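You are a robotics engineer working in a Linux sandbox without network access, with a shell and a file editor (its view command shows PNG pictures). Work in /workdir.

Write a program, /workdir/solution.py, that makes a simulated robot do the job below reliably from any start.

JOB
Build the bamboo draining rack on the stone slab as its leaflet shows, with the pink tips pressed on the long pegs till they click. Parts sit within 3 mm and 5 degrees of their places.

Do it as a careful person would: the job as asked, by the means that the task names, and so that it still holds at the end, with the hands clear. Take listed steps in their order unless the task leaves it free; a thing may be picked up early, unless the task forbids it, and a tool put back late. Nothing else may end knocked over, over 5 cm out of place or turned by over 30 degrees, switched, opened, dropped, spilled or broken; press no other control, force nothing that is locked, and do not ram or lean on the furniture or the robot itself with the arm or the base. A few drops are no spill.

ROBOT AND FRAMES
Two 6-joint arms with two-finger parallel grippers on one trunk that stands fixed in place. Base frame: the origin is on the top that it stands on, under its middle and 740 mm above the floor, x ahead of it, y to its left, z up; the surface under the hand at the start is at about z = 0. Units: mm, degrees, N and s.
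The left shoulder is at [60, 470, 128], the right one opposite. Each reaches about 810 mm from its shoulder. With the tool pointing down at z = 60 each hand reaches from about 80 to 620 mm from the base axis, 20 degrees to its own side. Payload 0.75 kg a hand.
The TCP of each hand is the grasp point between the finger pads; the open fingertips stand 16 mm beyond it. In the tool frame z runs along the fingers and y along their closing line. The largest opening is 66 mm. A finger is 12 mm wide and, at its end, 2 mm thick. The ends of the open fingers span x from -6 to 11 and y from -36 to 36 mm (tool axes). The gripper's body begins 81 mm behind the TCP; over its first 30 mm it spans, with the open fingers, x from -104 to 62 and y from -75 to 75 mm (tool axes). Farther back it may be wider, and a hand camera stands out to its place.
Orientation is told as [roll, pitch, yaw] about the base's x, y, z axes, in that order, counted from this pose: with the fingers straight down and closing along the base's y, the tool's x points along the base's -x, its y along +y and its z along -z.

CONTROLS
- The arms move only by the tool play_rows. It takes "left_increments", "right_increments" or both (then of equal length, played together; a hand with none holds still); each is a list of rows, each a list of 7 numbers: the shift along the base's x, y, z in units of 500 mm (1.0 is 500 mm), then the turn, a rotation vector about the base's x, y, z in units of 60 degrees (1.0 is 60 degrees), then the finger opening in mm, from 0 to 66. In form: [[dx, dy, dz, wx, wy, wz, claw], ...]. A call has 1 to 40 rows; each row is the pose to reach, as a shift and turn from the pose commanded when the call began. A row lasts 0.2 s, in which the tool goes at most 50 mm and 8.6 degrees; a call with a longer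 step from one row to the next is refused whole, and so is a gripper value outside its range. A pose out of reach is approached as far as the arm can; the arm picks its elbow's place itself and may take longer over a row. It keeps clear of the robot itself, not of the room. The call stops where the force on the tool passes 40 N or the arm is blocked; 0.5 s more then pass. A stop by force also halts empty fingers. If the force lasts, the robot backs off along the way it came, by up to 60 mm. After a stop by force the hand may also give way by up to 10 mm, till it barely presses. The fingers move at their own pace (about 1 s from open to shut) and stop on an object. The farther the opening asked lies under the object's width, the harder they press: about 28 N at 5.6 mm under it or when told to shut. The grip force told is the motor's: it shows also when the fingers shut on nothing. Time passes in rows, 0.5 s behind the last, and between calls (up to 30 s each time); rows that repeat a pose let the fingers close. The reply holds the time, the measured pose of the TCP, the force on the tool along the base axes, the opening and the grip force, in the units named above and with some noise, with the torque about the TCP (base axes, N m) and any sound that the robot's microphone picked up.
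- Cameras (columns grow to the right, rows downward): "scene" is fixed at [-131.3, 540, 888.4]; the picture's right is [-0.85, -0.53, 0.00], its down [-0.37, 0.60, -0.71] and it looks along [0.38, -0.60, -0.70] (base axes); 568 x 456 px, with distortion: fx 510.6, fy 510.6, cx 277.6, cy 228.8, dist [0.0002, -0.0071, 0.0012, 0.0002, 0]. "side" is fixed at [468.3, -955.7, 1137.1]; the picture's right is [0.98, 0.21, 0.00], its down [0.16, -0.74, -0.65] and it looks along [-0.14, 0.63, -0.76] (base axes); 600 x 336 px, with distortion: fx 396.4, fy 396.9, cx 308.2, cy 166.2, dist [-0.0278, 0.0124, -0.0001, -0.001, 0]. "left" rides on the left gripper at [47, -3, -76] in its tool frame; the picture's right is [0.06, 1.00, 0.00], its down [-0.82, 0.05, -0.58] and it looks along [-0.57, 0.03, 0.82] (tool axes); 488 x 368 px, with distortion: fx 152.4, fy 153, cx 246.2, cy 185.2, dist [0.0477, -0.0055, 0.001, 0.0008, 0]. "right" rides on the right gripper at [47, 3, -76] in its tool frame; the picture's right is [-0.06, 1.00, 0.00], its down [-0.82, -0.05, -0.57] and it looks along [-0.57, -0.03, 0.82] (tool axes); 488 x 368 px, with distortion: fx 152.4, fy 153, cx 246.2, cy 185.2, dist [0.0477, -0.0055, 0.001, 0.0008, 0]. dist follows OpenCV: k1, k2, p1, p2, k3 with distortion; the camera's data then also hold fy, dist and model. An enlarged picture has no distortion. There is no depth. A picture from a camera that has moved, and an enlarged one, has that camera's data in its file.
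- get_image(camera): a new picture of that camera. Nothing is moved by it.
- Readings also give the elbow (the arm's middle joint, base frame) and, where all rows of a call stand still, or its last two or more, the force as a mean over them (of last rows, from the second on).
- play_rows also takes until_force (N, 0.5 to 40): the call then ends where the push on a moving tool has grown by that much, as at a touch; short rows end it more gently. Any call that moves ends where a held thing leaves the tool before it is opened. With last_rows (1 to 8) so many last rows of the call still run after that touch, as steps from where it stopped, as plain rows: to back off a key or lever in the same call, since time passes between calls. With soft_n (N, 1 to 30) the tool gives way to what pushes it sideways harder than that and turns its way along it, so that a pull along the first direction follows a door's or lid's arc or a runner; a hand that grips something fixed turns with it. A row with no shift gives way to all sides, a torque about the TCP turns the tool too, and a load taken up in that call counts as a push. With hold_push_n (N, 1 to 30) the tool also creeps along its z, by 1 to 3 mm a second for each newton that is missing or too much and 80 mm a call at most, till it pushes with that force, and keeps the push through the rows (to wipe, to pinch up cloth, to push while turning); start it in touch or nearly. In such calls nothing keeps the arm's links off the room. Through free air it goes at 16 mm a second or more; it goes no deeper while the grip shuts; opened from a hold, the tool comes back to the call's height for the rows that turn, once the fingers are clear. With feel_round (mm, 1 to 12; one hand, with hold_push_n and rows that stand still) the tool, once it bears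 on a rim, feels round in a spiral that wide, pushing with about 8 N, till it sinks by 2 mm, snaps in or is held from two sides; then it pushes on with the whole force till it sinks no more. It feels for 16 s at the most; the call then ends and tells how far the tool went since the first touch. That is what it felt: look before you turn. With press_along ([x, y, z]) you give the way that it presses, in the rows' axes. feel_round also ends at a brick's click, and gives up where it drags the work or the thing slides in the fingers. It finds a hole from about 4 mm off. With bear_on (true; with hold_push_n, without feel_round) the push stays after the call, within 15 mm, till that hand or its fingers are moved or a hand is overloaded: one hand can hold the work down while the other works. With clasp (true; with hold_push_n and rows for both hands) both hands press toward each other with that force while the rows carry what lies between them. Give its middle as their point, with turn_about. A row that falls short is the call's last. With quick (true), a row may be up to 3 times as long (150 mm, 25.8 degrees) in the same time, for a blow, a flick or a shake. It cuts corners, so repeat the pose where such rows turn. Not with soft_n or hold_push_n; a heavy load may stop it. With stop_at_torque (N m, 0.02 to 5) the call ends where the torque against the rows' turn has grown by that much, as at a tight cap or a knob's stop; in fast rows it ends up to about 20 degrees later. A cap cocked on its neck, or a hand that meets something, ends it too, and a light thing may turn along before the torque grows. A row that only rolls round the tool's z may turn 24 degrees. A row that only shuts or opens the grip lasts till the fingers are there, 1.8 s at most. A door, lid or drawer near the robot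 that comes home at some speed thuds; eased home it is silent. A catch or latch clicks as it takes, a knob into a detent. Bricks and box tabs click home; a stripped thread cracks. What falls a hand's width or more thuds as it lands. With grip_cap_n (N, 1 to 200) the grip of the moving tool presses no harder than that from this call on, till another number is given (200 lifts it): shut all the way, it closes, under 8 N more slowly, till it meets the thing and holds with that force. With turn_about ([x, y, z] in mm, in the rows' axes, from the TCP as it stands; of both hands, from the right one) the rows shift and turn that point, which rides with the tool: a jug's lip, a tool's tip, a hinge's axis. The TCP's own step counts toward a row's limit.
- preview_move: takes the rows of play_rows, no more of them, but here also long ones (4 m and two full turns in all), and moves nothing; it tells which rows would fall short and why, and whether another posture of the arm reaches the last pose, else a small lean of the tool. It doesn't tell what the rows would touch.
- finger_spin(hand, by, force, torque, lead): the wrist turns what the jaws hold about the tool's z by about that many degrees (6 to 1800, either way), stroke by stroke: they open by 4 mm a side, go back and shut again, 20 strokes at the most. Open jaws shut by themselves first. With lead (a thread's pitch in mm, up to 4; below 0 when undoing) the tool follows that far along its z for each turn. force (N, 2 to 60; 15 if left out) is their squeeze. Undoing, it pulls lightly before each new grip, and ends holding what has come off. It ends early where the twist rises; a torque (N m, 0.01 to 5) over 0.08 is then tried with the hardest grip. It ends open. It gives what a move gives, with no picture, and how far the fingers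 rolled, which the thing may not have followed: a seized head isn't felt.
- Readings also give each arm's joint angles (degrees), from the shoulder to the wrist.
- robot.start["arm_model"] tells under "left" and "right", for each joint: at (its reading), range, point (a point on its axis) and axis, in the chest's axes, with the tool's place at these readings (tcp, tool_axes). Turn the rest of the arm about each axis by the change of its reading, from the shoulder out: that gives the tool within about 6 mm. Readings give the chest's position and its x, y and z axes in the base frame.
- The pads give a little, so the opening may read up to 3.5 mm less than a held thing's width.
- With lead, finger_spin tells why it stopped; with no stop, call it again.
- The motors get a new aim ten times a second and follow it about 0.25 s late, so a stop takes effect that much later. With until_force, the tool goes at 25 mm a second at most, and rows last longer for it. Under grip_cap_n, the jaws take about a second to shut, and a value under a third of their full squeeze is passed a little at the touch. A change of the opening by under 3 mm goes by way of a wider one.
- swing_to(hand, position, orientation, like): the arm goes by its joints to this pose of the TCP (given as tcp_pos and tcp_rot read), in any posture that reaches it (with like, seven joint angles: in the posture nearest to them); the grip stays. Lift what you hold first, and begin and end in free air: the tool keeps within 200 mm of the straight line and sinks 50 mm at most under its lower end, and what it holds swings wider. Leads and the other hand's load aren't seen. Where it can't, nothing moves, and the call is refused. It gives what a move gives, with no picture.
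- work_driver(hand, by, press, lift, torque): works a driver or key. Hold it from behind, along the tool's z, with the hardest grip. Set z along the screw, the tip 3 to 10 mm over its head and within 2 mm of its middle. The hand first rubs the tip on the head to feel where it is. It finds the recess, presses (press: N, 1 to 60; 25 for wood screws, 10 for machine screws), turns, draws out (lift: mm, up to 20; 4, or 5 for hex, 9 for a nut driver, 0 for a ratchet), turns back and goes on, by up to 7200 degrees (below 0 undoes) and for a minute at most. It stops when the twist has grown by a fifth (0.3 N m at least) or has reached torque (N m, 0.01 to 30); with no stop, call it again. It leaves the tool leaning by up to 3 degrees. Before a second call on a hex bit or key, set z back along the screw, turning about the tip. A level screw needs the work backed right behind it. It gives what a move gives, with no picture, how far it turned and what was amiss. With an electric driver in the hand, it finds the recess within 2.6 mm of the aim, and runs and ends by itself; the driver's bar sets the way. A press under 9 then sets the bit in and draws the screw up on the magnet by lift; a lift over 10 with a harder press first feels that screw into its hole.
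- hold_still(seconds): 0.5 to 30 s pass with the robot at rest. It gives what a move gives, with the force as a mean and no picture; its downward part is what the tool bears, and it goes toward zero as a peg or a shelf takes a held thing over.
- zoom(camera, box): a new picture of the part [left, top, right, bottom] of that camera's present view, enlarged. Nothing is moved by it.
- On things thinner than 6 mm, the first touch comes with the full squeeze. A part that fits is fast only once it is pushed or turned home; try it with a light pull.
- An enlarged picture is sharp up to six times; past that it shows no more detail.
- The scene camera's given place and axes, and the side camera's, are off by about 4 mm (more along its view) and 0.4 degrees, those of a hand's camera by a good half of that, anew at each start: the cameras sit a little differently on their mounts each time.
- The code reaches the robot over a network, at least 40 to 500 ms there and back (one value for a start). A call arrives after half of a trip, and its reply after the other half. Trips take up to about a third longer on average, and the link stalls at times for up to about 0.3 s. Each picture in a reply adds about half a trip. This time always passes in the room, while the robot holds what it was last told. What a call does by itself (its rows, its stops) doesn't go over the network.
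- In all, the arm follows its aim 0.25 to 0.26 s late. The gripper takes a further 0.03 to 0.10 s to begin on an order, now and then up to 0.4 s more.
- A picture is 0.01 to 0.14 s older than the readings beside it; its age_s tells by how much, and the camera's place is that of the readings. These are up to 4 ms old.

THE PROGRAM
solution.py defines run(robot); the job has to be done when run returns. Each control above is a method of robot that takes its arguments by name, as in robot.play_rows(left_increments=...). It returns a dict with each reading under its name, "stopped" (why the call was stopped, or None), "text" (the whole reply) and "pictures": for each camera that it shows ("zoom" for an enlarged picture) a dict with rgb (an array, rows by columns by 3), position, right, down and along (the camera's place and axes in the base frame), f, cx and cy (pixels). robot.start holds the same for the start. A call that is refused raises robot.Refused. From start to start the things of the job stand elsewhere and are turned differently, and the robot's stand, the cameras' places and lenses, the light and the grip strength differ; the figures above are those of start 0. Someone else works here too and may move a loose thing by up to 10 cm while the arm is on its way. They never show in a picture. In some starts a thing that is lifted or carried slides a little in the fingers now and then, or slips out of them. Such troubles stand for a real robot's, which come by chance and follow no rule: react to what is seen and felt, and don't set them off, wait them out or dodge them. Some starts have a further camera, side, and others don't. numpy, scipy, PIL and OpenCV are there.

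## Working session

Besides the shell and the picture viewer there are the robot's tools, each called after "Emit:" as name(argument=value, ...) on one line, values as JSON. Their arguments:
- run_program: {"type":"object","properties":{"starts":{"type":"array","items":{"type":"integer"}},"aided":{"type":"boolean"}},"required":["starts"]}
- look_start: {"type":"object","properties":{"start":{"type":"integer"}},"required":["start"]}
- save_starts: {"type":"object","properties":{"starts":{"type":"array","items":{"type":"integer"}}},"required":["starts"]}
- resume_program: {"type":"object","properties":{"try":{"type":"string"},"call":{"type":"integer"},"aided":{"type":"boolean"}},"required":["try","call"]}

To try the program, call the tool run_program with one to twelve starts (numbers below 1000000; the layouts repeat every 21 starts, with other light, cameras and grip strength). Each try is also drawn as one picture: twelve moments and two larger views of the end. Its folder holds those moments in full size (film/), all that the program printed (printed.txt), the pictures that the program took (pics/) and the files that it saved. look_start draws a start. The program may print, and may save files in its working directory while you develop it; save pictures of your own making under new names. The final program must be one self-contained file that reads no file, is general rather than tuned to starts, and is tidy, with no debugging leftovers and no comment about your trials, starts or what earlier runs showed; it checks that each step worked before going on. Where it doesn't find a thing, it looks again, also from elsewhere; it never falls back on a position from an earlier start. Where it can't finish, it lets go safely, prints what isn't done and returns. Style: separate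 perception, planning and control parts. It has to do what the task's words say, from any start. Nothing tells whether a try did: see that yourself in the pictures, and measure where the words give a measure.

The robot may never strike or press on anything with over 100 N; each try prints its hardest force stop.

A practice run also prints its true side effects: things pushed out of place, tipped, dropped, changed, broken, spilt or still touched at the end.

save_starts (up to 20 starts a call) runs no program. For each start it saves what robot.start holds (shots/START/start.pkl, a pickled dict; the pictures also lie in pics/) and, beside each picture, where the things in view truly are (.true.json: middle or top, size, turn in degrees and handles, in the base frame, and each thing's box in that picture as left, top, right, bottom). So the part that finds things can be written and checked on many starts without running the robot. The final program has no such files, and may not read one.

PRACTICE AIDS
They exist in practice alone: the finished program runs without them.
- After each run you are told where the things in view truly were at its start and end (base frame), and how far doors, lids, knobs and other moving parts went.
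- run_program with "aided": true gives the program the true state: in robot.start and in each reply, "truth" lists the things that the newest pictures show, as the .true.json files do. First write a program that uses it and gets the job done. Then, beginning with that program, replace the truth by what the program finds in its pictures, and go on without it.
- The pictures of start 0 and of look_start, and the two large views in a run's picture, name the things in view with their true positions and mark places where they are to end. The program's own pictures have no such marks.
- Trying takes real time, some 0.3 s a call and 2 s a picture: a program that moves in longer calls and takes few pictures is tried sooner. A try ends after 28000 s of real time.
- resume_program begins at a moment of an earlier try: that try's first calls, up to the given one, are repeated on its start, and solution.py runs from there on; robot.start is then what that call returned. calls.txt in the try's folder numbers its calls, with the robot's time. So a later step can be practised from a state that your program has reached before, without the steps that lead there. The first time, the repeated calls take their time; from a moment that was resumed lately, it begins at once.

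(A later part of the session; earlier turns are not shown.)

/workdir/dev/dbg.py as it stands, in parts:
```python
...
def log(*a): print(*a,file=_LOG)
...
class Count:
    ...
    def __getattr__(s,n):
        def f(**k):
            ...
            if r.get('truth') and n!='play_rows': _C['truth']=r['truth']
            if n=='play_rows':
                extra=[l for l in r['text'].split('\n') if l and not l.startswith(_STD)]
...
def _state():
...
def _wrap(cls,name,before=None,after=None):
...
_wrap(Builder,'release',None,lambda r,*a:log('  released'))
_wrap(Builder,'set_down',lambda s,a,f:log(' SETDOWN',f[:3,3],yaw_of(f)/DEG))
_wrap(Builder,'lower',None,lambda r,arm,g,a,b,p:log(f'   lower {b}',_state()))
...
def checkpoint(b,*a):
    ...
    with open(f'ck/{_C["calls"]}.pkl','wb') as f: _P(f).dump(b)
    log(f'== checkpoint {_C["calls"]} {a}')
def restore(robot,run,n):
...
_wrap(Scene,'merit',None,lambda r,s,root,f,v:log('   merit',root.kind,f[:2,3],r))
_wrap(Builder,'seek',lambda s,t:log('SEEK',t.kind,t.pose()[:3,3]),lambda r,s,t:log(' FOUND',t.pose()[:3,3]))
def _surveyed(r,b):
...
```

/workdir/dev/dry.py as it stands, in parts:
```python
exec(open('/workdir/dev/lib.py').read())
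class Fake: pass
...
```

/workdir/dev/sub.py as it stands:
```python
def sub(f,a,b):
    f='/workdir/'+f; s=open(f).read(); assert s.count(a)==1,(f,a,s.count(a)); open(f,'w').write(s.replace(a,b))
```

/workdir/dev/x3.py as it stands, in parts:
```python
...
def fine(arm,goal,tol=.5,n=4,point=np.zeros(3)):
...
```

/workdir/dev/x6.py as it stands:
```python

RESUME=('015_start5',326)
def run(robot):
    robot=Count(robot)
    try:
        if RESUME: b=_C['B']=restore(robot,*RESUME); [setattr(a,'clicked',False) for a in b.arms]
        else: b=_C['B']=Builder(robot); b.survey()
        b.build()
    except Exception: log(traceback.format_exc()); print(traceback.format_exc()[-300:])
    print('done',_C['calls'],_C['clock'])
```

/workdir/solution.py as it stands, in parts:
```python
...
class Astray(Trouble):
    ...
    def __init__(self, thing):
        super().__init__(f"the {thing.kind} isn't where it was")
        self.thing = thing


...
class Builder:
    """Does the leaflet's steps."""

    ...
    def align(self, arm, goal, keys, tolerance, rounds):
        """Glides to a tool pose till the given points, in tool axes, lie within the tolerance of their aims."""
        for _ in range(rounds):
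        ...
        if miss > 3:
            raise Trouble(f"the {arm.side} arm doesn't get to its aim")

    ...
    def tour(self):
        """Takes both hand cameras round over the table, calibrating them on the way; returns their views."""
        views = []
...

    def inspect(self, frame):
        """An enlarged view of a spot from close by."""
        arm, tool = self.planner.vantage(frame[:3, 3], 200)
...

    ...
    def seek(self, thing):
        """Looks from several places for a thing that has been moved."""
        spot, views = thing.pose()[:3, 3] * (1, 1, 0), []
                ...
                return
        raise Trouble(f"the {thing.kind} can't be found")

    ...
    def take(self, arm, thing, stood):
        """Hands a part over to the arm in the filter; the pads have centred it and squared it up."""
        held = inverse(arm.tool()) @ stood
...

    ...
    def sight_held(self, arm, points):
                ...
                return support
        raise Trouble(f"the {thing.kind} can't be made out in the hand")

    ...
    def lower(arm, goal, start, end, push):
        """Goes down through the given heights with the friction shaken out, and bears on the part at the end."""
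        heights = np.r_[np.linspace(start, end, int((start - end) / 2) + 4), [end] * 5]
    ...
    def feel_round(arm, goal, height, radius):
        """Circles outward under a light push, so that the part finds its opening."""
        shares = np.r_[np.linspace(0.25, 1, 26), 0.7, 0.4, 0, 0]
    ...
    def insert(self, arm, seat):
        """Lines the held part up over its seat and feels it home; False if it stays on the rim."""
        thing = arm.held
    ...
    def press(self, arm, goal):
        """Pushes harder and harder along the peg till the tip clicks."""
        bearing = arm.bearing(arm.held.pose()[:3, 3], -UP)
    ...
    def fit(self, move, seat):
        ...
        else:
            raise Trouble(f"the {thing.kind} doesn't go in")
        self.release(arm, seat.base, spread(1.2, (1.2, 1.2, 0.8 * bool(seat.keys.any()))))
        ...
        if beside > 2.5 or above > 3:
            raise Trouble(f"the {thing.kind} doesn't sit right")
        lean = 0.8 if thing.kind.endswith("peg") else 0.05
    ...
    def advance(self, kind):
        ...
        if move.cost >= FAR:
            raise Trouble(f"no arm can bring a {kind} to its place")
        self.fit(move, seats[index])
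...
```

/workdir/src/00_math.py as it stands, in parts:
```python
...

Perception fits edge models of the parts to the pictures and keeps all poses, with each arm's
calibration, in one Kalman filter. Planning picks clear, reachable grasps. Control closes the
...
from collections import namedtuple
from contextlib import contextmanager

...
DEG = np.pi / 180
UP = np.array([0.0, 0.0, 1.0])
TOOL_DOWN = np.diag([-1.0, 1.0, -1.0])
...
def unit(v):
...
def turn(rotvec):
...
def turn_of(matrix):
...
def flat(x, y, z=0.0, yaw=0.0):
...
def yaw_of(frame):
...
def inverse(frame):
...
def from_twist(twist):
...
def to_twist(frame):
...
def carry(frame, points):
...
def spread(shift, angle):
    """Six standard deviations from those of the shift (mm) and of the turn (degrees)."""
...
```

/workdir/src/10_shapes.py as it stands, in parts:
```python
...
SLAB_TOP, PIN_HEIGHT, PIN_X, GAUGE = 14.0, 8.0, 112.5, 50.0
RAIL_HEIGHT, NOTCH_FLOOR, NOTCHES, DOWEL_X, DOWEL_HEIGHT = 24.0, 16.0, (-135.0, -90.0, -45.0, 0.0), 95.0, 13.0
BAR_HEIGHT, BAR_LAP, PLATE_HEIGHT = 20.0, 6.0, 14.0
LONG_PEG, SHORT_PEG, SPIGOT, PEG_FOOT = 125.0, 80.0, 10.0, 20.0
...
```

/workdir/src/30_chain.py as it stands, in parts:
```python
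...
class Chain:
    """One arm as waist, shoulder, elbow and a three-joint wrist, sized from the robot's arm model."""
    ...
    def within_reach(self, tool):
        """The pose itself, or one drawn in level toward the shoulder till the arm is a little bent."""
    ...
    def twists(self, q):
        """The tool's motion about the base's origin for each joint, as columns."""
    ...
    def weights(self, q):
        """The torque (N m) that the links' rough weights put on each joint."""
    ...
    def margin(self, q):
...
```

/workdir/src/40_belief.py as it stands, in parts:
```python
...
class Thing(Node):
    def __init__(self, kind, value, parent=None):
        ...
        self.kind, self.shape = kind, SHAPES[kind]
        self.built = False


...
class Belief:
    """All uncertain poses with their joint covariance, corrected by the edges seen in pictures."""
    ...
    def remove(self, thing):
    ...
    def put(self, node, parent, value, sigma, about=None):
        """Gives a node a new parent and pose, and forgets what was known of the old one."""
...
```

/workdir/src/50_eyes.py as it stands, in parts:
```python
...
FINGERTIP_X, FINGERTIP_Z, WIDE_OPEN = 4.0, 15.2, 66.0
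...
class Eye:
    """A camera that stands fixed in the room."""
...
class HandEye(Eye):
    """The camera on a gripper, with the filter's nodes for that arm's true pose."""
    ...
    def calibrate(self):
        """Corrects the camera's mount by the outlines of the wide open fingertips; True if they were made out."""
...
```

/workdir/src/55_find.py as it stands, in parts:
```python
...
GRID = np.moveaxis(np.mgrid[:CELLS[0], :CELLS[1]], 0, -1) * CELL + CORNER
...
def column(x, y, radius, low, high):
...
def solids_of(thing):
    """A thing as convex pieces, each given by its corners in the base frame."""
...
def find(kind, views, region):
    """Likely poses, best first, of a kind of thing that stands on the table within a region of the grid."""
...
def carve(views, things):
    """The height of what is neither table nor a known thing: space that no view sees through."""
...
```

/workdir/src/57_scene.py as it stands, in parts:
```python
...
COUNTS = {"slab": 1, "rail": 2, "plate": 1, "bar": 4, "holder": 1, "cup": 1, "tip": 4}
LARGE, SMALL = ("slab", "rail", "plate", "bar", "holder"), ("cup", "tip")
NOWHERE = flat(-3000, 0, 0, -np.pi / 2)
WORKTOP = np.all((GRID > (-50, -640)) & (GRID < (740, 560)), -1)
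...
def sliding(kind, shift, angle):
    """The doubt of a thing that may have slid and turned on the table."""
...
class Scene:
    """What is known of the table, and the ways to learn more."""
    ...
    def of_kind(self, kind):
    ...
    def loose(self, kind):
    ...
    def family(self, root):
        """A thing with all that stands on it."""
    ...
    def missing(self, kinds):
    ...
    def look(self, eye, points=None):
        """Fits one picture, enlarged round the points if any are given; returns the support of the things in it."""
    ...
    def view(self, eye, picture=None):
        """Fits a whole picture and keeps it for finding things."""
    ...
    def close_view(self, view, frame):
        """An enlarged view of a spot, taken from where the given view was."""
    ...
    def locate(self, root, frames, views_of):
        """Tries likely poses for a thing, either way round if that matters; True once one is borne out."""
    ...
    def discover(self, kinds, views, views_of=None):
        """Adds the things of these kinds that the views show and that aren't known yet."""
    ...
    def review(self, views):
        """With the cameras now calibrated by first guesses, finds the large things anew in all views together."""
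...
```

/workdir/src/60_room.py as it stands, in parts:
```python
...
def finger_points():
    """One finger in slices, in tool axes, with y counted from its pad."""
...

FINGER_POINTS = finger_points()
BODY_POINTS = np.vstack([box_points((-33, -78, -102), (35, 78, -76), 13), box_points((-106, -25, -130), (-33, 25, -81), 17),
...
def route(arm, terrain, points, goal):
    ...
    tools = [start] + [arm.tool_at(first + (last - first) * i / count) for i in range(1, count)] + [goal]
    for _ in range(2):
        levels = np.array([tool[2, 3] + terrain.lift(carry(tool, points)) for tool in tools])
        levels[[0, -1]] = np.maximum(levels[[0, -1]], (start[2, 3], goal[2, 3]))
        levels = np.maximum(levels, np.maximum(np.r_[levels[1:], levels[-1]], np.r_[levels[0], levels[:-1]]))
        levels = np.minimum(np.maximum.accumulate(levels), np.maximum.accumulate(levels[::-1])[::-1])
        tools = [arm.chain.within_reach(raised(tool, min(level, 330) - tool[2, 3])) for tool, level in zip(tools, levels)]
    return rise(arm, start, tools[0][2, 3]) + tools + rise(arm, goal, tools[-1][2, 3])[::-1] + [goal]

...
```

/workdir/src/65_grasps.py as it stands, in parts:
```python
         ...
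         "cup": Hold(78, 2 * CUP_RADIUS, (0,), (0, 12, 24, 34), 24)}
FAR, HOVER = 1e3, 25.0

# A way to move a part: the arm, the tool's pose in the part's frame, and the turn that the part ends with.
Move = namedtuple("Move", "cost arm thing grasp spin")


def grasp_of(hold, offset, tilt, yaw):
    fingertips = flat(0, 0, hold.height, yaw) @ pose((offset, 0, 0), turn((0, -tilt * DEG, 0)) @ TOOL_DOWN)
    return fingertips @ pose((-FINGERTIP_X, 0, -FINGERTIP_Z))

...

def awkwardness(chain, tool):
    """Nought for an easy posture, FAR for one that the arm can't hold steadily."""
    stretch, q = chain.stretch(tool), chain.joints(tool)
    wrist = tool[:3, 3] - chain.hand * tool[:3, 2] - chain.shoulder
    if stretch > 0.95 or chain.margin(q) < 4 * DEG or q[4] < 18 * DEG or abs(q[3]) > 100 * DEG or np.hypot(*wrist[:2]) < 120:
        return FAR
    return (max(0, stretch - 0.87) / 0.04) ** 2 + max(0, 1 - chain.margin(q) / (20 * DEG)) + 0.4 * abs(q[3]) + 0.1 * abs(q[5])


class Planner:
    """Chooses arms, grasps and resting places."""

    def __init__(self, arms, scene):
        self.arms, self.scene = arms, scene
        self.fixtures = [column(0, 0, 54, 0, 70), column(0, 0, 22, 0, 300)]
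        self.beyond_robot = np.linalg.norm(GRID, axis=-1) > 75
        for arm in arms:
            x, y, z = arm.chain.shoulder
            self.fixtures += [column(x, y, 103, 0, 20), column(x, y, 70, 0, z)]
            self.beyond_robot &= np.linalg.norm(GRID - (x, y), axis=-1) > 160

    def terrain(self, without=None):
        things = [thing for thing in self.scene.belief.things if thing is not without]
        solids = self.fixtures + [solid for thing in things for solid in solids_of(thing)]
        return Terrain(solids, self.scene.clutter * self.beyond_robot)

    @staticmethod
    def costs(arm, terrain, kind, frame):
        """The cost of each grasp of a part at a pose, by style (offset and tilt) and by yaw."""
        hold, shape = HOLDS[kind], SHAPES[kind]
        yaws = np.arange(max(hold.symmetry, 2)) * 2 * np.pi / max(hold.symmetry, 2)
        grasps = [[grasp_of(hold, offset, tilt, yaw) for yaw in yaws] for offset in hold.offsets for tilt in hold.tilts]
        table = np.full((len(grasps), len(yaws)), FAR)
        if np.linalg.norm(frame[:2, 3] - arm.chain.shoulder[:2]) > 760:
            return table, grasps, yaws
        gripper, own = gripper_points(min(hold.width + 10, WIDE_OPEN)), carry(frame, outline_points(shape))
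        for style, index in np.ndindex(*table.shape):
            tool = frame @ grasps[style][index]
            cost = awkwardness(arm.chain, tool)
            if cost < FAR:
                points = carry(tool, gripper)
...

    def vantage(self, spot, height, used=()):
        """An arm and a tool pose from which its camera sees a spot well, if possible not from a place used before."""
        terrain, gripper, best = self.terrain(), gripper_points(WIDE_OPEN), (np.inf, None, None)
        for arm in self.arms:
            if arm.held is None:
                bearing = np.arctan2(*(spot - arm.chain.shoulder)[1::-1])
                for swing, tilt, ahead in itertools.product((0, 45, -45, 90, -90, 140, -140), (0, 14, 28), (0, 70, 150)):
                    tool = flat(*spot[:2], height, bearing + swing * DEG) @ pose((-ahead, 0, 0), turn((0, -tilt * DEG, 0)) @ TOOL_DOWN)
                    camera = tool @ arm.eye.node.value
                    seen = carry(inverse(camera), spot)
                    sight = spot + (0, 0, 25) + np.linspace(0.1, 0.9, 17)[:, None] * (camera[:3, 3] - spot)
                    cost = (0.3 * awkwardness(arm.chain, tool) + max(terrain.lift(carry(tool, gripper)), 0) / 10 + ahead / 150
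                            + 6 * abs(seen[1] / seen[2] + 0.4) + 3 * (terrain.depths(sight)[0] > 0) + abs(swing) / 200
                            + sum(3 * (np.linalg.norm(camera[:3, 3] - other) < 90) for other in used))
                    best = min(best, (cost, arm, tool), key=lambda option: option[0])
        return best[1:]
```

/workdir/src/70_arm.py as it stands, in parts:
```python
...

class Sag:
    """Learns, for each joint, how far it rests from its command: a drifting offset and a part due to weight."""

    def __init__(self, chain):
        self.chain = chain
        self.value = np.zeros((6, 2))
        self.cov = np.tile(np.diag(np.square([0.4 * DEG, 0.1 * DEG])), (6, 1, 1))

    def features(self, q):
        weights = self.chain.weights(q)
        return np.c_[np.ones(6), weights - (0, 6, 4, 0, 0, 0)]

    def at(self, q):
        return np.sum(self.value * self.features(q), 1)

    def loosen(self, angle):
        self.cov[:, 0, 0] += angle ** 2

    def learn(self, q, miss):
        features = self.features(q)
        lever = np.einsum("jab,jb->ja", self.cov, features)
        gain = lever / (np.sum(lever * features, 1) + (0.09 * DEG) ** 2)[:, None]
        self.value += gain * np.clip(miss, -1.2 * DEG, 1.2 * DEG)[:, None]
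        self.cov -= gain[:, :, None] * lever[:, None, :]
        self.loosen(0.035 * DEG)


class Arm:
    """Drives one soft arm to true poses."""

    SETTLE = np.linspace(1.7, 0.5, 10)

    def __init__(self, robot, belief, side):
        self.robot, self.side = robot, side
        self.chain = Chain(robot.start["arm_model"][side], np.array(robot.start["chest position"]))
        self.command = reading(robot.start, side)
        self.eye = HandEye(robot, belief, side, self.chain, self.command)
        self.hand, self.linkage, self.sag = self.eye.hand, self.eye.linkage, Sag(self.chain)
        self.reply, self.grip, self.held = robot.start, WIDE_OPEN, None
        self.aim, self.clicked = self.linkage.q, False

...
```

```bash
cd /workdir
python3 - <<'E'
import sys; sys.path.insert(0,'/workdir/dev')
from sub import sub
s=open('/workdir/src/70_arm.py').read()
a=s.index('class Sag:')
s=s[:a]+'''class Sag:
    """Learns how far each joint's command has to lie from its aim: a small offset and a part due to weight."""

    def __init__(self, chain):
        self.chain = chain
        self.value = np.tile([0, -0.14 * DEG], (6, 1))
        self.cov = np.tile(np.diag(np.square([0.08 * DEG, 0.04 * DEG])), (6, 1, 1))

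    def features(self, q):
        return np.c_[np.ones(6), self.chain.weights(q)]

    def at(self, q):
        return np.sum(self.value * self.features(q), 1)

    def learn(self, q, miss):
        features = self.features(q)
        lever = np.einsum("jab,jb->ja", self.cov, features)
        gain = lever / (np.sum(lever * features, 1) + (0.11 * DEG) ** 2)[:, None]
        self.value += gain * np.clip(miss, -0.4 * DEG, 0.4 * DEG)[:, None]
        self.cov -= gain[:, :, None] * lever[:, None, :]
        self.cov[:, 0, 0] += (0.015 * DEG) ** 2


class Arm:
    """Drives one soft arm to true poses."""

    SETTLE = np.linspace(1.7, 0.5, 10)

    def __init__(self, robot, belief, side):
        self.robot, self.side = robot, side
        self.chain = Chain(robot.start["arm_model"][side], np.array(robot.start["chest position"]))
        self.command = reading(robot.start, side)
        self.eye = HandEye(robot, belief, side, self.chain, self.command)
        self.hand, self.linkage, self.sag = self.eye.hand, self.eye.linkage, Sag(self.chain)
        self.reply, self.grip, self.held = robot.start, WIDE_OPEN, None
        self.aim, self.clicked = self.linkage.q, False

    def tool(self):
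        return self.hand.pose()

    def width(self):
        return self.reply[self.side + "_grip_width"]

    def force(self):
        return np.array(self.reply.get(self.side + "_mean force", self.reply[self.side + "_wrist_force"]))

    def joints_for(self, tool):
        return self.linkage.joints_for(tool @ inverse(self.hand.value))

    def tool_at(self, q):
        return self.linkage.tool_at(q) @ self.hand.value

    def command_for(self, q):
        return self.chain.tool(q + self.sag.at(q))

    def bearing(self, point, force):
        """The joint offsets that make the arm push with a force at a point."""
        return self.chain.twists(self.linkage.q).T @ np.r_[force, np.cross(point, force)] / STIFFNESS

    def commands_for(self, joints):
        """The poses to command for these joint readings, with further ones between those that lie far apart."""
        commands, last = [], self.chain.joints(self.command)
        for aim in joints:
            q = aim + self.sag.at(aim)
            step = to_twist(inverse(self.chain.tool(last)) @ self.chain.tool(q))
            count = int(max(np.linalg.norm(step[:3]) / ROW_SHIFT, np.linalg.norm(step[3:]) / ROW_TURN) * 1.1) + 1
            commands += [self.chain.tool(last + (q - last) * (i + 1) / count) for i in range(count)]
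            last = q
        return commands

    def rows_to(self, commands):
        """Rows for the given poses, with the turn counted on past half a round."""
        rows, turned = [], np.zeros(3)
        for command in commands:
            short = turn_of(command[:3, :3] @ self.command[:3, :3].T)
            turned = min(short, short - 2 * np.pi * unit(short), key=lambda way: np.linalg.norm(way - turned))
            rows.append(np.r_[(command[:3, 3] - self.command[:3, 3]) / 500, turned / (60 * DEG), self.grip].tolist())
        return rows

    def reaches(self, tool):
        """Asks the robot whether it would go all the way down to a true pose, with a little to spare."""
        over = self.chain.within_reach(raised(tool, 100))
        commands = self.commands_for([self.joints_for(over), self.joints_for(raised(tool, -3))])
        rows = self.rows_to(commands[::-(len(commands) // 20 + 1)][::-1])
        try:
            short = self.robot.preview_move(**{self.side + "_increments": rows}).get(self.side + " hand would fall short")
        except self.robot.Refused:
            return True
        return str(len(rows)) not in re.findall(r"\\d+", str(short).split("(")[0])

    def send(self, control, command, **arguments):
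        """Makes one call that is to end with the given pose commanded, and takes in the reply."""
        try:
            self.reply = control(**arguments)
        except self.robot.Refused as refusal:
            raise Trouble(f"a move of the {self.side} arm was refused: {refusal}") from refusal
        self.command = command
        self.clicked |= any(sound in self.reply["text"] for sound in ("snap", "click"))
        self.eye.follow(reading(self.reply, self.side), self.width())
        if self.reply["stopped"]:
            raise Trouble(f"the {self.side} arm was stopped: {self.reply['stopped']}")

    def play(self, joints):
        """Commands these joint readings, one a row."""
        commands, self.aim = self.commands_for(joints), joints[-1]
        while commands:
            rows = list(itertools.takewhile(lambda row: np.linalg.norm(row[3:6]) * 60 < 160, self.rows_to(commands[:MOST_ROWS])))
            self.send(self.robot.play_rows, commands[len(rows) - 1], **{self.side + "_increments": rows})
            commands = commands[len(rows):]
            if commands and np.linalg.norm((self.command_for(self.linkage.q) - self.command)[:3, 3]) > 18:
                raise Trouble(f"the {self.side} arm fell short on its way")

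    def anchor(self, q):
        """Sets the command outright: rows only add to it, so a stop or a shortfall leaves it unknown."""
        self.command, self.aim = self.command_for(q), q
        angles = Rotation.from_matrix(self.command[:3, :3] @ TOOL_DOWN).as_euler("xyz", degrees=True)
        self.send(self.robot.swing_to, self.command, hand=self.side, position=self.command[:3, 3].tolist(),
                  orientation=angles.tolist(), like=self.reply[self.side + "_joint angles"])

    def follow(self, tools):
        """Goes through true poses in free air."""
        self.play([self.joints_for(tool) for tool in tools])
        lag = np.linalg.norm((self.tool() - tools[-1])[:3, 3])
        self.anchor(self.aim if lag < 18 else self.linkage.q)
        if lag >= 18:
            raise Trouble(f"the {self.side} arm fell short of its aim")

    def glide(self, tool, step=8.0, settle=True):
        """A short, straight move with the friction shaken out on the way; to settle, the shaking dies down slowly."""
        start = self.tool()
        twist = to_twist(inverse(start) @ tool)
        count = int(max(np.linalg.norm(twist[:3]) / step, np.linalg.norm(twist[3:]) / (3 * DEG))) + 1
        joints = [self.joints_for(start @ from_twist(twist * (i + 1) / count)) for i in range(count)]
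        sizes = np.r_[np.full(count, 1.5), self.SETTLE[:len(self.SETTLE) * settle], 0]
        self.play(np.array(joints + [joints[-1]] * (len(sizes) - count)) + shaking(sizes))
        if settle and np.abs(self.aim - self.linkage.q).max() < 0.8 * DEG:
            self.sag.learn(self.aim, self.aim - self.linkage.q)

    def set_grip(self, opening):
        self.grip = float(opening)
        self.play([self.aim] * 3)

    def relax(self):
        """Takes the push out of the joints."""
        self.play([self.linkage.q] * 2)
'''
open('/workdir/src/70_arm.py','w').write(s)

sub('src/60_room.py','''    for _ in range(2):
        levels = np.array([tool[2, 3] + terrain.lift(carry(tool, points)) for tool in tools])
        levels[[0, -1]] = np.maximum(levels[[0, -1]], (start[2, 3], goal[2, 3]))
        levels = np.maximum(levels, np.maximum(np.r_[levels[1:], levels[-1]], np.r_[levels[0], levels[:-1]]))
        levels = np.minimum(np.maximum.accumulate(levels), np.maximum.accumulate(levels[::-1])[::-1])
        tools = [arm.chain.within_reach(raised(tool, min(level, 330) - tool[2, 3])) for tool, level in zip(tools, levels)]
''','''    for _ in range(2):
        level = min(max(tool[2, 3] + terrain.lift(carry(tool, points)) for tool in tools), HIGHEST)
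        tools = [arm.chain.within_reach(raised(tool, max(level - tool[2, 3], 0))) for tool in tools]
''')
sub('src/60_room.py','FINGER_POINTS = finger_points()','HIGHEST = 330.0\nFINGER_POINTS = finger_points()')

s=open('/workdir/src/65_grasps.py').read()
a=s.index('def awkwardness'); b=s.index('    def vantage')
s=s[:a]+'''def awkwardness(chain, tool):
    """Nought for an easy posture, FAR for one that the arm can't hold steadily."""
    stretch, q = chain.stretch(tool), chain.joints(tool)
    wrist = tool[:3, 3] - chain.hand * tool[:3, 2] - chain.shoulder
    if stretch > 0.965 or chain.margin(q) < 4 * DEG or q[4] < 18 * DEG or abs(q[3]) > 100 * DEG or np.hypot(*wrist[:2]) < 120:
        return FAR
    return (max(0, stretch - 0.88) / 0.045) ** 2 + max(0, 1 - chain.margin(q) / (20 * DEG)) + 0.4 * abs(q[3]) + 0.1 * abs(q[5])


class Grasps:
    """The ways in which an arm may hold a part: tool poses in its frame, by style and by spin about its axis."""

    def __init__(self, arm, thing):
        self.arm, self.thing, hold = arm, thing, HOLDS[thing.kind]
        self.spins = np.arange(max(hold.symmetry, 2)) * 2 * np.pi / max(hold.symmetry, 2)
        styles = list(itertools.product(hold.offsets, hold.tilts))
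        firsts = [grasp_of(hold, offset, tilt) for offset, tilt in styles]
        self.dislikes = np.array([abs(offset) / 25 + (tilt / 26) ** 2 + 0.6 * (tilt < 0) for offset, tilt in styles])
        if arm.held is thing:
            firsts, self.dislikes = [inverse(thing.value)], np.zeros(1)
        self.poses = [[flat(0, 0, 0, spin) @ first for spin in self.spins] for first in firsts]

    def join(self, first, last, goal):
        """The cheapest move from the cost tables of its two ends."""
        total = first[:, :, None] + last[:, None, :] + self.dislikes[:, None, None]
        if HOLDS[self.thing.kind].symmetry == 1:
            total = total + FAR * (1 - np.eye(len(self.spins)))
        style, start, end = np.unravel_index(np.argmin(total), total.shape)
        return Move(total[style, start, end], self.arm, self.thing, self.poses[style][start], goal, self.spins[end] - self.spins[start])


class Planner:
    """Chooses arms, grasps and resting places."""

    def __init__(self, arms, scene):
        self.arms, self.scene, self.shunned = arms, scene, []
        self.fixtures = [column(0, 0, 54, 0, 70), column(0, 0, 24, 0, 300)]
        self.beyond_robot = np.linalg.norm(GRID, axis=-1) > 75
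        for arm in arms:
            x, y, _ = arm.chain.shoulder
            self.fixtures += [column(x, y, 103, 0, 20), column(x, y, 86, 0, 165)]
            self.beyond_robot &= np.linalg.norm(GRID - (x, y), axis=-1) > 160

    def terrain(self, without=None):
        things = [thing for thing in self.scene.belief.things if thing is not without]
        solids = self.fixtures + [solid for thing in things for solid in solids_of(thing)]
        return Terrain(solids, self.scene.clutter * self.beyond_robot)

    def shun(self, arm, tool, penalty):
        """Makes a tool pose that didn't work out, and those like it, dearer."""
        self.shunned.append((arm, tool, penalty))

    def penalty(self, arm, tool):
        return sum(penalty for other, failed, penalty in self.shunned
                   if other is arm and np.linalg.norm((tool - failed)[:3, 3]) < 12 and np.abs(tool - failed)[:3, :3].max() < 0.23)

    def costs(self, grasps, terrain, frame):
        """The cost of each grasp of a part at a pose."""
        arm, shape, hold = grasps.arm, grasps.thing.shape, HOLDS[grasps.thing.kind]
        table = np.full((len(grasps.poses), len(grasps.spins)), FAR)
        if np.linalg.norm(frame[:2, 3] - arm.chain.shoulder[:2]) > 780:
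            return table
        gripper, own = gripper_points(min(hold.width + 10, WIDE_OPEN)), carry(frame, outline_points(shape))
        for style, index in np.ndindex(*table.shape):
            tool = frame @ grasps.poses[style][index]
            cost = awkwardness(arm.chain, tool)
            if cost < FAR:
                points = carry(tool, gripper)
                lift = max(terrain.lift(np.vstack([points, own])), shape.high[2] - hold.height + HOVER)
                short = max(arm.chain.stretch(raised(tool, lift)) - 0.96, 0)
                table[style, index] = cost + terrain.crowding(points) + (short / 0.015) ** 2 + self.penalty(arm, tool)
        return table

    def first_costs(self, grasps, terrain):
        """The cost of taking each grasp where the part is now; in the hand, only the present one is to be had."""
        if grasps.arm.held is grasps.thing:
            return np.where(grasps.spins == 0, 0, FAR)[None]
        return self.costs(grasps, terrain, grasps.thing.pose())

    def able(self, thing):
        """The arms that may move a part."""
        return [arm for arm in self.arms if arm.held is thing] or self.arms

    def moves(self, things, seats):
        """For each seat, the best move there of each of the things by each arm, cheapest first."""
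        found = [[] for _ in seats]
        starts = [self.terrain(thing) for thing in things]
        around = starts[0] if len(things) == 1 else self.terrain()
        for arm in self.able(things[0]):
            ends = [self.costs(Grasps(arm, things[0]), around, seat.pose()) for seat in seats]
            for thing, terrain in zip(things, starts):
                grasps = Grasps(arm, thing)
                first = self.first_costs(grasps, terrain)
                for options, seat, last in zip(found, seats, ends):
                    options.append(grasps.join(first, last, seat))
        return [sorted(options, key=lambda move: move.cost) for options in found]

    def detour(self, thing, seat):
        """The best move to a free place on the table, at the cost of going on from there to the seat as well."""
        terrain, outline = self.terrain(thing), outline_points(thing.shape)
        givers = [Grasps(arm, thing) for arm in self.able(thing)]
        takers = [Grasps(arm, Thing(thing.kind, NOWHERE)) for arm in self.arms]
        giver, first = min(((grasps, self.first_costs(grasps, terrain)) for grasps in givers), key=lambda pair: pair[1].min())
        taker, last = min(((grasps, self.costs(grasps, terrain, seat.pose())) for grasps in takers), key=lambda pair: pair[1].min())
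        shoulders = np.array([grasps.arm.chain.shoulder[:2] for grasps in (giver, taker)])
        spots = np.mgrid[90:560:20, -440:441:20].reshape(2, -1).T
        spots = spots[np.argsort(np.abs(np.linalg.norm(spots[:, None] - shoulders, axis=2) - 380).max(1))]
        yaws = np.arange(0, 360 / min(HOLDS[thing.kind].symmetry, 12), 30) * DEG
        frames = (flat(x, y, 0, yaw) for x, y in spots[:400] for yaw in yaws)
        options = [Move(FAR, *[None] * 5)]
        for frame in itertools.islice((frame for frame in frames if terrain.depths(carry(frame, outline))[-2] < 1), 30):
            move = giver.join(first, self.costs(giver, terrain, frame), Seat(thing.kind, None, frame, 0))
            onward = taker.join(self.costs(taker, terrain, frame), last, seat)
            options.append(move._replace(cost=move.cost + onward.cost + 1.5 * (terrain.depths(carry(frame, outline))[-1] > 1)))
        return min(options, key=lambda move: move.cost)

    def next_move(self, things, seats):
        """A move to the seat that has the fewest easy ones, or by way of the table if it has none."""
        options = self.moves(things, seats)
        easy = [sum(move.cost < EASY for move in moves) for moves in options]
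        index = min(range(len(seats)), key=lambda i: (easy[i] == 0, easy[i], -options[i][0].cost * (1 if easy[i] else -1)))
        move = options[index][0]
        if easy[index] or move.thing.kind.endswith("peg"):
            return move
        detour = min((self.detour(thing, seats[index]) for thing in things), key=lambda option: option.cost)
        return detour if detour.cost + 5 < move.cost else move

'''+s[b:]
open('/workdir/src/65_grasps.py','w').write(s)
sub('src/65_grasps.py','''# A way to move a part: the arm, the tool's pose in the part's frame, and the turn that the part ends with.
Move = namedtuple("Move", "cost arm thing grasp spin")


def grasp_of(hold, offset, tilt, yaw):
    fingertips = flat(0, 0, hold.height, yaw) @ pose((offset, 0, 0), turn((0, -tilt * DEG, 0)) @ TOOL_DOWN)
''','''# A way to move a part: the arm, the tool's pose in the part's frame, the seat and the part's spin in it.
Move = namedtuple("Move", "cost arm thing grasp seat spin")


def grasp_of(hold, offset, tilt):
    fingertips = pose((offset, 0, hold.height), turn((0, -tilt * DEG, 0)) @ TOOL_DOWN)
''')
sub('src/65_grasps.py','FAR, HOVER = 1e3, 25.0','EASY, FAR, HOVER = 9.0, 1e3, 25.0')
sub('src/65_grasps.py','''            if arm.held is None:
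                bearing = np.arctan2(*(spot - arm.chain.shoulder)[1::-1])
                for swing, tilt, ahead in itertools.product((0, 45, -45, 90, -90, 140, -140), (0, 14, 28), (0, 70, 150)):
                    tool = flat(*spot[:2], height, bearing + swing * DEG) @ pose((-ahead, 0, 0), turn((0, -tilt * DEG, 0)) @ TOOL_DOWN)
                    camera = tool @ arm.eye.node.value
                    seen = carry(inverse(camera), spot)
                    sight = spot + (0, 0, 25) + np.linspace(0.1, 0.9, 17)[:, None] * (camera[:3, 3] - spot)
                    cost = (0.3 * awkwardness(arm.chain, tool) + max(terrain.lift(carry(tool, gripper)), 0) / 10 + ahead / 150
                            + 6 * abs(seen[1] / seen[2] + 0.4) + 3 * (terrain.depths(sight)[0] > 0) + abs(swing) / 200
                            + sum(3 * (np.linalg.norm(camera[:3, 3] - other) < 90) for other in used))
                    best = min(best, (cost, arm, tool), key=lambda option: option[0])
''','''            bearing, points, terrain = np.arctan2(*(spot - arm.chain.shoulder)[1::-1]), moving_points(arm), self.terrain(arm.held)
            for swing, tilt, ahead in itertools.product((0, 45, -45, 90, -90, 140, -140), (0, 14, 28), (0, 70, 150)):
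                tool = flat(*spot[:2], height, bearing + swing * DEG) @ pose((-ahead, 0, 0), turn((0, -tilt * DEG, 0)) @ TOOL_DOWN)
                camera = tool @ arm.eye.node.value
                seen = carry(inverse(camera), spot)
                sight = spot + (0, 0, 25) + np.linspace(0.1, 0.9, 17)[:, None] * (camera[:3, 3] - spot)
                cost = (0.3 * awkwardness(arm.chain, tool) + max(terrain.lift(carry(tool, points)), 0) / 10 + ahead / 150
                        + 6 * abs(seen[1] / seen[2] + 0.4) + 3 * (terrain.depths(sight)[0] > 0) + abs(swing) / 200
                        + sum(3 * (np.linalg.norm(camera[:3, 3] - other) < 90) for other in used) + self.penalty(arm, tool))
                best = min(best, (cost, arm, tool), key=lambda option: option[0])
''')
sub('src/65_grasps.py','''        terrain, gripper, best = self.terrain(), gripper_points(WIDE_OPEN), (np.inf, None, None)
        for arm in self.arms:
''','''        best = (np.inf, None, None)
        for arm in [arm for arm in self.arms if arm.held] or self.arms:
''')
sub('src/65_grasps.py','''def awkwardness''','''def moving_points(arm):
    """Points round the gripper and what it holds, in tool axes."""
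    load = [carry(arm.held.value, outline_points(arm.held.shape))] if arm.held else []
    return np.vstack([gripper_points(arm.grip if arm.held is None else arm.width())] + load)


def awkwardness''')
sub('src/40_belief.py','        self.built = False\n','        self.built = self.astray = False\n')

open('/workdir/src/58_seats.py','w').write('''
# ======================================================================== planning: the leaflet

ORDER = ("rail", "bar", "plate", "long peg", "tip", "short peg", "cup")
TIP_SEAT = LONG_PEG - SPIGOT + 1.2


class Seat:
    """Where a part belongs, as a pose on another thing or on the table, and how deep it goes in after its first touch."""

    def __init__(self, kind, base, frame, depth):
        self.kind, self.base, self.frame, self.depth, self.part = kind, base, frame, depth, None
        reach = {"rail": PIN_X, "bar": GAUGE, "plate": GAUGE}.get(kind, 0)
        self.keys = np.array([(-reach, 0, 0), (reach, 0, 0)])

    def pose(self):
        return self.frame if self.base is None else self.base.pose() @ self.frame

    def spun(self, spin):
        return Seat(self.kind, self.base, self.frame @ flat(0, 0, 0, spin), self.depth)

    def miss(self, thing):
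        """How far the part's mating points lie beside and above their places."""
        off = carry(inverse(self.pose()) @ thing.pose(), self.keys) - self.keys
        return np.linalg.norm(off[:, :2], axis=1).max(), off[:, 2].max()


def seats_for(kind, scene):
    slab, rail_top = scene.of_kind("slab")[0], SLAB_TOP + RAIL_HEIGHT
    bar_foot = SLAB_TOP + NOTCH_FLOOR - BAR_LAP
    if kind == "rail":
        return [Seat(kind, slab, flat(0, y, SLAB_TOP), PIN_HEIGHT) for y in (-GAUGE, GAUGE)]
    if kind == "bar":
        return [Seat(kind, slab, flat(x, 0, bar_foot, np.pi / 2), rail_top - bar_foot) for x in NOTCHES]
    if kind == "plate":
        return [Seat(kind, slab, flat(DOWEL_X, 0, rail_top, np.pi / 2), DOWEL_HEIGHT)]
    if kind == "tip":
        return [Seat(kind, peg, flat(0, 0, TIP_SEAT), LONG_PEG - TIP_SEAT) for peg in scene.of_kind("long peg") if peg.built]
    if kind == "cup":
        return [Seat(kind, slab, flat(DOWEL_X, 0, SLAB_TOP), RAIL_HEIGHT + PLATE_HEIGHT)]
    return [Seat(kind, slab, flat(x, y, PEG_FOOT), bar_foot + BAR_HEIGHT - PEG_FOOT)
            for x in (NOTCHES[:2] if kind == "long peg" else NOTCHES[2:]) for y in (-GAUGE, GAUGE)]
''')
E
cat > src/80_job.py <<'E'

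# ======================================================================== control: the job

SURVEY = {"right": ((5, 250, -5), (45, 250, -5), (85, 230, -5), (70, 430, 10), (52, 460, 12), (28, 460, 12), (5, 430, 5),
                    (10, 260, 0)),
          "left": ((20, 430, 10), (38, 460, 12), (60, 450, 10), (85, 300, 0), (55, 300, 0))}
SURVEY_HEIGHT = 290.0
PATIENCE = 12


def root_of(thing):
    return root_of(thing.parent) if isinstance(thing.parent, Thing) else thing


class Builder:
    """Does the leaflet's steps."""

    def __init__(self, robot):
        self.belief = Belief()
        self.arms = [Arm(robot, self.belief, side) for side in ("right", "left")]
        self.eyes = [Eye(robot, self.belief, name) for name in ("scene", "side") if name in robot.start["pictures"]]
        self.scene = Scene(self.belief)
        self.planner = Planner(self.arms, self.scene)
        self.busy, self.seats = None, {}

    # ---- moving

    def travel(self, arm, goal):
        if self.busy not in (None, arm):
            self.park(self.busy)
        self.busy = arm
        arm.follow(route(arm, self.planner.terrain(arm.held), moving_points(arm), goal))

    def visit(self, arm, tool):
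        """Takes a hand's camera to a place from which to look."""
        arm.grip = arm.grip if arm.held else WIDE_OPEN
        self.travel(arm, tool)

    def park(self, arm):
        self.visit(arm, view_pose(arm, 15, 260, 0, 280))
        self.busy = None

    def align(self, arm, goal, keys, tolerance, rounds):
        """Glides to a tool pose till the given points, in tool axes, lie within the tolerance of their aims."""
        for _ in range(rounds):
            arm.glide(goal)
            miss = np.linalg.norm((carry(arm.tool(), keys) - carry(goal, keys)) * (1, 1, 0.5), axis=1).max()
            if miss < tolerance:
                return
        if miss > 3:
            raise Trouble(f"the {arm.side} arm doesn't get to its aim")

    # ---- looking round

    def tour(self, swing=0):
        """Takes both hand cameras round over the table, calibrating them on the way; returns their views."""
        views = []
        for arm in [arm for arm in self.arms if arm.held] or self.arms:
            for bearing, radius, tilt in SURVEY[arm.side]:
                self.visit(arm, view_pose(arm, bearing + swing, radius, tilt, SURVEY_HEIGHT))
                if radius > 450:
                    arm.glide(arm.tool())
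                if radius <= 300 and not arm.held:
                    arm.eye.calibrate()
                views.append(self.scene.view(arm.eye))
                self.scene.discover(LARGE, views[-1:])
        return views

    def inspect(self, frame):
        """An enlarged view of a spot from close by."""
        arm, tool = self.planner.vantage(frame[:3, 3], 200)
        if self.busy is not arm or np.linalg.norm(arm.tool()[:3, 3] - tool[:3, 3]) > 60:
            self.visit(arm, tool)
        return [self.scene.close_view(self.scene.view(arm.eye), frame)]

    def survey(self):
        views = self.tour()
        self.scene.review(views)
        views += [self.scene.view(eye, eye.wide) for eye in self.eyes]
        for swing in (-9, 9, None):
            self.scene.clutter = carve(views, self.belief.things)
            self.scene.discover(SMALL, views, self.inspect)
            if swing is None or not self.scene.missing(COUNTS):
                break
            views = self.tour(swing) + views[:13]
            self.scene.discover(LARGE, views)
        self.scene.clutter = carve(views, self.belief.things)

    def seek(self, thing):
        """Looks from several places for a thing that has been moved."""
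        spot, views = thing.pose()[:3, 3] * (1, 1, 0), []
        region = WORKTOP & (np.linalg.norm(GRID - spot[:2], axis=-1) < 150)
        for height in (220, 250, 280):
            arm, tool = self.planner.vantage(spot, height, [view.camera()[:3, 3] for view in views])
            self.visit(arm, tool)
            views.append(self.scene.view(arm.eye))
            closer = (lambda frame: [self.scene.close_view(views[-1], frame)]) if thing.kind in SMALL else (lambda frame: views)
            if self.scene.locate(thing, find(thing.kind, views, region), closer):
                thing.astray = False
                return
        for member in self.scene.family(thing):
            self.belief.remove(member)
        raise Trouble(f"the {thing.kind} can't be found")

    @staticmethod
    def miss(thing):
        thing.astray = True
        return Trouble(f"the {thing.kind} isn't where it was")

    # ---- taking a part

    def pick(self, move):
        arm, thing, hold = move.arm, move.thing, HOLDS[move.thing.kind]
        above, root = thing.shape.high[2] - hold.height, root_of(thing)
        arm.grip = opening_for(self.planner.terrain(thing), thing.pose() @ move.grasp, hold)
        self.travel(arm, raised(thing.pose() @ move.grasp, above + HOVER))
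        self.belief.loosen(root, sliding(root.kind, 1.2, 0.5))
        self.scene.look(arm.eye)
        if self.scene.look(arm.eye, around(raised(thing.pose(), thing.shape.high[2]), 45)).get(thing, 0) < 0.45:
            raise self.miss(root)
        self.planner.shun(arm, thing.pose() @ move.grasp, 3)
        pads = np.array([(FINGERTIP_X, 0, FINGERTIP_Z)])
        if arm.grip - hold.width < 14:
            self.align(arm, raised(thing.pose() @ move.grasp, above + 4), pads, 1.0, 3)
        self.align(arm, thing.pose() @ move.grasp, pads, 1.3, 3)
        stood, opening = thing.pose(), arm.grip
        arm.set_grip(0)
        if not -4 < arm.width() - hold.width < 2:
            arm.set_grip(opening)
            raise self.miss(root)
        self.take(arm, thing, stood)
        if thing.kind.endswith("peg"):
            arm.relax()
            arm.glide(raised(arm.tool(), 26), 2.5, settle=False)
            self.belief.loosen(root, sliding(root.kind, 2.5, 1))

    def take(self, arm, thing, stood):
        """Hands a part over to the arm in the filter; the pads have centred it and squared it up."""
        held = inverse(arm.tool()) @ stood
        axis = 1 if HOLDS[thing.kind].symmetry <= 2 else None
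        across = held[:3, 1] * np.sign(held[1, 1]) if axis else unit(np.array([0, 1, 0]) - held[1, 2] * held[:3, 2])
        held[:3, :3] = turn(np.cross(across, (0, 1, 0))) @ held[:3, :3]
        held[1, 3] = 0.0
        self.belief.put(thing, arm.hand, held, spread((1.0, 0.35, 1.0), (0.5, 1.2, 0.5)), arm.tool())
        arm.held = thing

    # ---- setting a part down

    def release(self, arm, parent, sigma):
        thing, hold = arm.held, HOLDS[arm.held.kind]
        arm.relax()
        where = thing.pose()
        arm.held = None
        self.belief.put(thing, parent, where if parent is None else inverse(parent.pose()) @ where, sigma)
        arm.set_grip(opening_for(self.planner.terrain(thing), arm.tool(), hold))
        arm.follow(rise(arm, arm.tool(), arm.tool()[2, 3] + thing.shape.high[2] - hold.height + HOVER))

    def sight_held(self, arm, points):
        """Looks at the held part, which may have slid along the pads; returns the support of the things in view."""
        thing = arm.held
        for slide in (1.5, 6.0, 15.0):
            self.belief.loosen(thing, spread((slide, 0.1, slide), (0.2, 1.3 * slide, 0.2)), arm.tool())
            wide = self.scene.look(arm.eye)
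            if self.scene.look(arm.eye, points).get(thing, 0) > 0.45:
                return wide
        raise Trouble(f"the {thing.kind} can't be made out in the hand")

    def set_down(self, arm, seat):
        thing = arm.held
        self.sight_held(arm, around(thing.pose(), 50))
        self.lower(arm, lambda height: raised(seat.pose(), height) @ inverse(thing.value), 18, -1, 2)
        self.release(arm, None, spread(1, 1))
        where = thing.pose()
        self.belief.put(thing, None, flat(*where[:2, 3], 0, yaw_of(where)), sliding(thing.kind, 2.5, 1))
        self.scene.look(arm.eye)

    @staticmethod
    def lower(arm, goal, start, end, push):
        """Goes down through the given heights with the friction shaken out, and bears on the part at the end."""
        heights = np.r_[np.linspace(start, end, int((start - end) / 2) + 4), [end] * 5]
        pushes = np.clip(np.arange(len(heights)) - len(heights) + 7, 0, 4) / 4 * push
        bearing = arm.bearing(arm.held.pose()[:3, 3], -UP)
        joints = np.array([arm.joints_for(goal(height)) for height in heights]) + pushes[:, None] * bearing
        arm.play(joints + shaking(np.r_[np.full(len(heights) - 3, 1.8), 1.2, 0.7, 0]))

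    @staticmethod
    def feel_round(arm, goal, height, radius):
        """Circles outward under a light push, so that the part finds its opening."""
        shares = np.r_[np.linspace(0.25, 1, 26), 0.7, 0.4, 0, 0]
        circle = [pose((share * radius * np.cos(i * 0.6), share * radius * np.sin(i * 0.6), 0)) @ goal(height)
                  for i, share in enumerate(shares)]
        bearing = arm.bearing(arm.held.pose()[:3, 3], -2 * UP)
        arm.play(np.array([arm.joints_for(tool) for tool in circle]) + bearing + shaking(1.8 * np.ceil(shares)))

    def insert(self, arm, seat):
        """Lines the held part up over its seat and feels it home; False if it stays on the rim."""
        thing, slab = arm.held, root_of(seat.base)

        def goal(height):
            return raised(seat.pose(), height) @ inverse(thing.value)

        mouth = around(raised(seat.pose(), seat.depth), 45)
        self.belief.loosen(slab, sliding("slab", 0.8, 0.25))
        if seat.base is not slab:
            self.belief.loosen(seat.base, spread((0.2, 0.2, 0.1), (0.6, 0.6, 0)))
        support = self.sight_held(arm, mouth)
        if np.median([support[member] for member in self.scene.family(slab) if member in support] or [0]) < 0.5:
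            raise self.miss(slab)
        arm.glide(goal(seat.depth + 4))
        self.scene.look(arm.eye, mouth)
        self.align(arm, goal(seat.depth + 2.5), carry(thing.value, seat.keys), 1.2, 2)
        entry, arm.clicked = seat.depth - 4, False
        self.lower(arm, goal, seat.depth + 2.5, entry, 0)
        if seat.miss(thing)[1] > entry + 2:
            self.feel_round(arm, goal, entry, 3.0)
        if seat.miss(thing)[1] > entry + 2:
            return arm.clicked
        self.lower(arm, goal, entry, 0, 3)
        if seat.kind == "tip":
            return self.press(arm, goal) or seat.miss(thing)[1] < 1
        if seat.miss(thing)[1] > 1.5:
            self.feel_round(arm, goal, 0, 2.0)
        return seat.miss(thing)[1] < 2.5

    def press(self, arm, goal):
        """Pushes harder and harder along the peg till the tip clicks."""
        bearing = arm.bearing(arm.held.pose()[:3, 3], -UP)
        for force in (6, 9, 12, 16, 20):
            if not arm.clicked:
                arm.play(arm.joints_for(goal(0)) + force * bearing + shaking([1.2, 1.2, 0.8, 0.5, 0]))
        return arm.clicked

    def place(self, move):
        arm, thing, seat = move.arm, move.thing, move.seat.spun(move.spin)
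        self.planner.shun(arm, seat.pose() @ inverse(thing.value), 1.5)
        self.travel(arm, raised(seat.pose(), seat.depth + 18) @ inverse(thing.value))
        if seat.base is None:
            return self.set_down(arm, seat)
        if not self.insert(arm, seat):
            raise Trouble(f"the {thing.kind} doesn't go in")
        self.release(arm, seat.base, spread(1.2, (0.4, 1.2, 0.8) if seat.keys.any() else (1.2, 1.2, 0)))
        self.scene.look(arm.eye, around(raised(thing.pose(), thing.shape.high[2]), 60))
        beside, above = seat.miss(thing)
        if (beside > 3.5 or above > 3) and not arm.clicked:
            raise Trouble(f"the {thing.kind} doesn't sit right")
        lean = 0.8 if thing.kind.endswith("peg") else 0.05
        self.belief.put(thing, seat.base, seat.frame, spread((0.3, 0.3, 0.1), (lean, lean, 0.1)))
        thing.built, move.seat.part = True, thing

    # ---- the steps

    def recover(self):
        """Takes the strain out of the busy arm and notes a part that has left its fingers."""
        arm = self.busy
        if arm is None:
            return
        thing = arm.held
        if thing and arm.width() < HOLDS[thing.kind].width - 5:
            where, arm.held, thing.astray = thing.pose(), None, True
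            self.belief.put(thing, None, flat(*where[:2, 3], 0, yaw_of(where)), sliding(thing.kind, 1, 1))
        with suppress(Trouble):
            arm.anchor(arm.linkage.q)

    def advance(self, kind, seats):
        """Seats one more part of a kind, or brings one within reach."""
        for thing in [thing for thing in self.belief.things if thing.astray]:
            self.seek(thing)
        things = [arm.held for arm in self.arms if arm.held] or self.scene.loose(kind)
        for _ in range(12):
            move = self.planner.next_move(things, seats)
            if move.cost >= FAR:
                break
            ends = [move.thing.pose() @ move.grasp, move.seat.spun(move.spin).pose() @ move.grasp]
            barred = [tool for tool in ends[move.arm.held is not None:] if not move.arm.reaches(tool)]
            if not barred:
                if move.arm.held is None:
                    self.pick(move)
                return self.place(move)
            self.planner.shun(move.arm, barred[0], FAR)
        raise Trouble(f"no arm can bring a {kind} to its place")

    def step(self, kind):
        """Fills the seats of one kind, for as long as there are parts and the setbacks are few."""
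        if kind not in self.seats:
            self.seats[kind] = seats_for(kind, self.scene)
        for _ in range(len(self.seats[kind]) + PATIENCE):
            seats = [seat for seat in self.seats[kind] if seat.part is None]
            if not seats or not self.scene.loose(kind):
                return
            try:
                self.advance(kind, seats)
            except Trouble as trouble:
                print(f"setback: {trouble}")
                self.recover()

    def build(self):
        for kind in ORDER:
            self.step(kind)
        self.park(self.busy)
E
sed -i 's/from contextlib import contextmanager/from contextlib import contextmanager, suppress/' src/00_math.py
python3 - <<'E'
import sys; sys.path.insert(0,'/workdir/dev')
from sub import sub
sub('dev/dbg.py',"if n=='play_rows':","if n in('play_rows','swing_to'):")
sub('dev/dbg.py',"lambda s,a,f:log(' SETDOWN',f[:3,3],yaw_of(f)/DEG)","lambda s,a,f:log(' SETDOWN',f.frame[:3,3],yaw_of(f.frame)/DEG)")
sub('dev/dbg.py',"log(f'== checkpoint {_C[\"calls\"]} {a}')","log(f'== checkpoint {_C[\"calls\"]} {a[0]}')")
sub('dev/dbg.py',"_wrap(Builder,'seek',lambda s,t:log('SEEK',t.kind,t.pose()[:3,3])","_wrap(Builder,'seek',lambda s,t:log('SEEK',t.kind,t.pose()[:3,3],_truths(t.kind))")
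open('/workdir/dev/dbg.py','a').write('''
_NAMES={'slab':'drip slab','rail':'notched rail','bar':'cross bar','plate':'cup plate','cup':'chopstick cup','tip':'peg tip','holder':'short peg'}
def _truths(kind): return [(t['centre'],t['yaw'],t['tilt']) for t in _C['truth'] or [] if t['name']==_NAMES.get(kind,kind)]
_print=print
def print(*a): log('##',f'c{_C["calls"]} t{_C["clock"]:.0f}',*a)
_wrap(Builder,'recover',lambda s:log('  recover',_state()))
_wrap(Arm,'reaches',None,lambda r,s,t:r or log('   BARRED',s.side,t[:3,3]))
def summary(b): _print('open:',{k:sum(s.part is None for s in b.seats.get(k,[None]*0)) if k in b.seats else '-' for k in ORDER if k not in b.seats or any(s.part is None for s in b.seats[k])},_C['calls'],round(_C['clock']))
''')
open('/workdir/dev/x6.py','w').write('''
RESUME=None
def run(robot):
    robot=Count(robot)
    try:
        if RESUME: b=_C['B']=restore(robot,*RESUME)
        else: b=_C['B']=Builder(robot); b.survey()
        b.build()
    except Exception: log(traceback.format_exc()); _print(traceback.format_exc()[-100:])
    summary(b)
''')
E
cat dev/dry.py; dev/mk.sh dev/dbg.py dev/x6.py
```

```text
exec(open('/workdir/dev/lib.py').read())
class Fake: pass
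for k in map(int,sys.argv[1:]):
    r=Fake(); r.start=pickle.load(open(f'/workdir/shots/{k}/start.pkl','rb')); b=Builder(r); B=b.belief
    for kind,F in truth(k): B.add(Thing(kind,F),spread(1,1))
    out=[]; t0=time.time()
    def pick(m): b._m=m
    def set_down(arm,frame): b._m.thing.value=frame; out.append(f'{arm.side[0]}~{b._m.cost:.0f}({frame[0,3]:.0f},{frame[1,3]:.0f})')
    def fit(m,seat):
        m.thing.value=seat.spun(m.spin).pose(); m.thing.built=True; out.append(f'{m.arm.side[0]}{m.cost:.1f}t{np.arccos(-m.grasp[2,2])/DEG:.0f}')
    b.pick,b.set_down,b.fit=pick,set_down,fit
    for kind in ('rail','bar','plate','long peg','short peg'):
        out.append(kind[0].upper()+':'); n=0
        try:
            while b.advance(kind) and n<10: n+=1
        except Trouble as e: out.append('FAIL')
    print(k,' '.join(out),f'{time.time()-t0:.0f}s')
2254 solution.py
```

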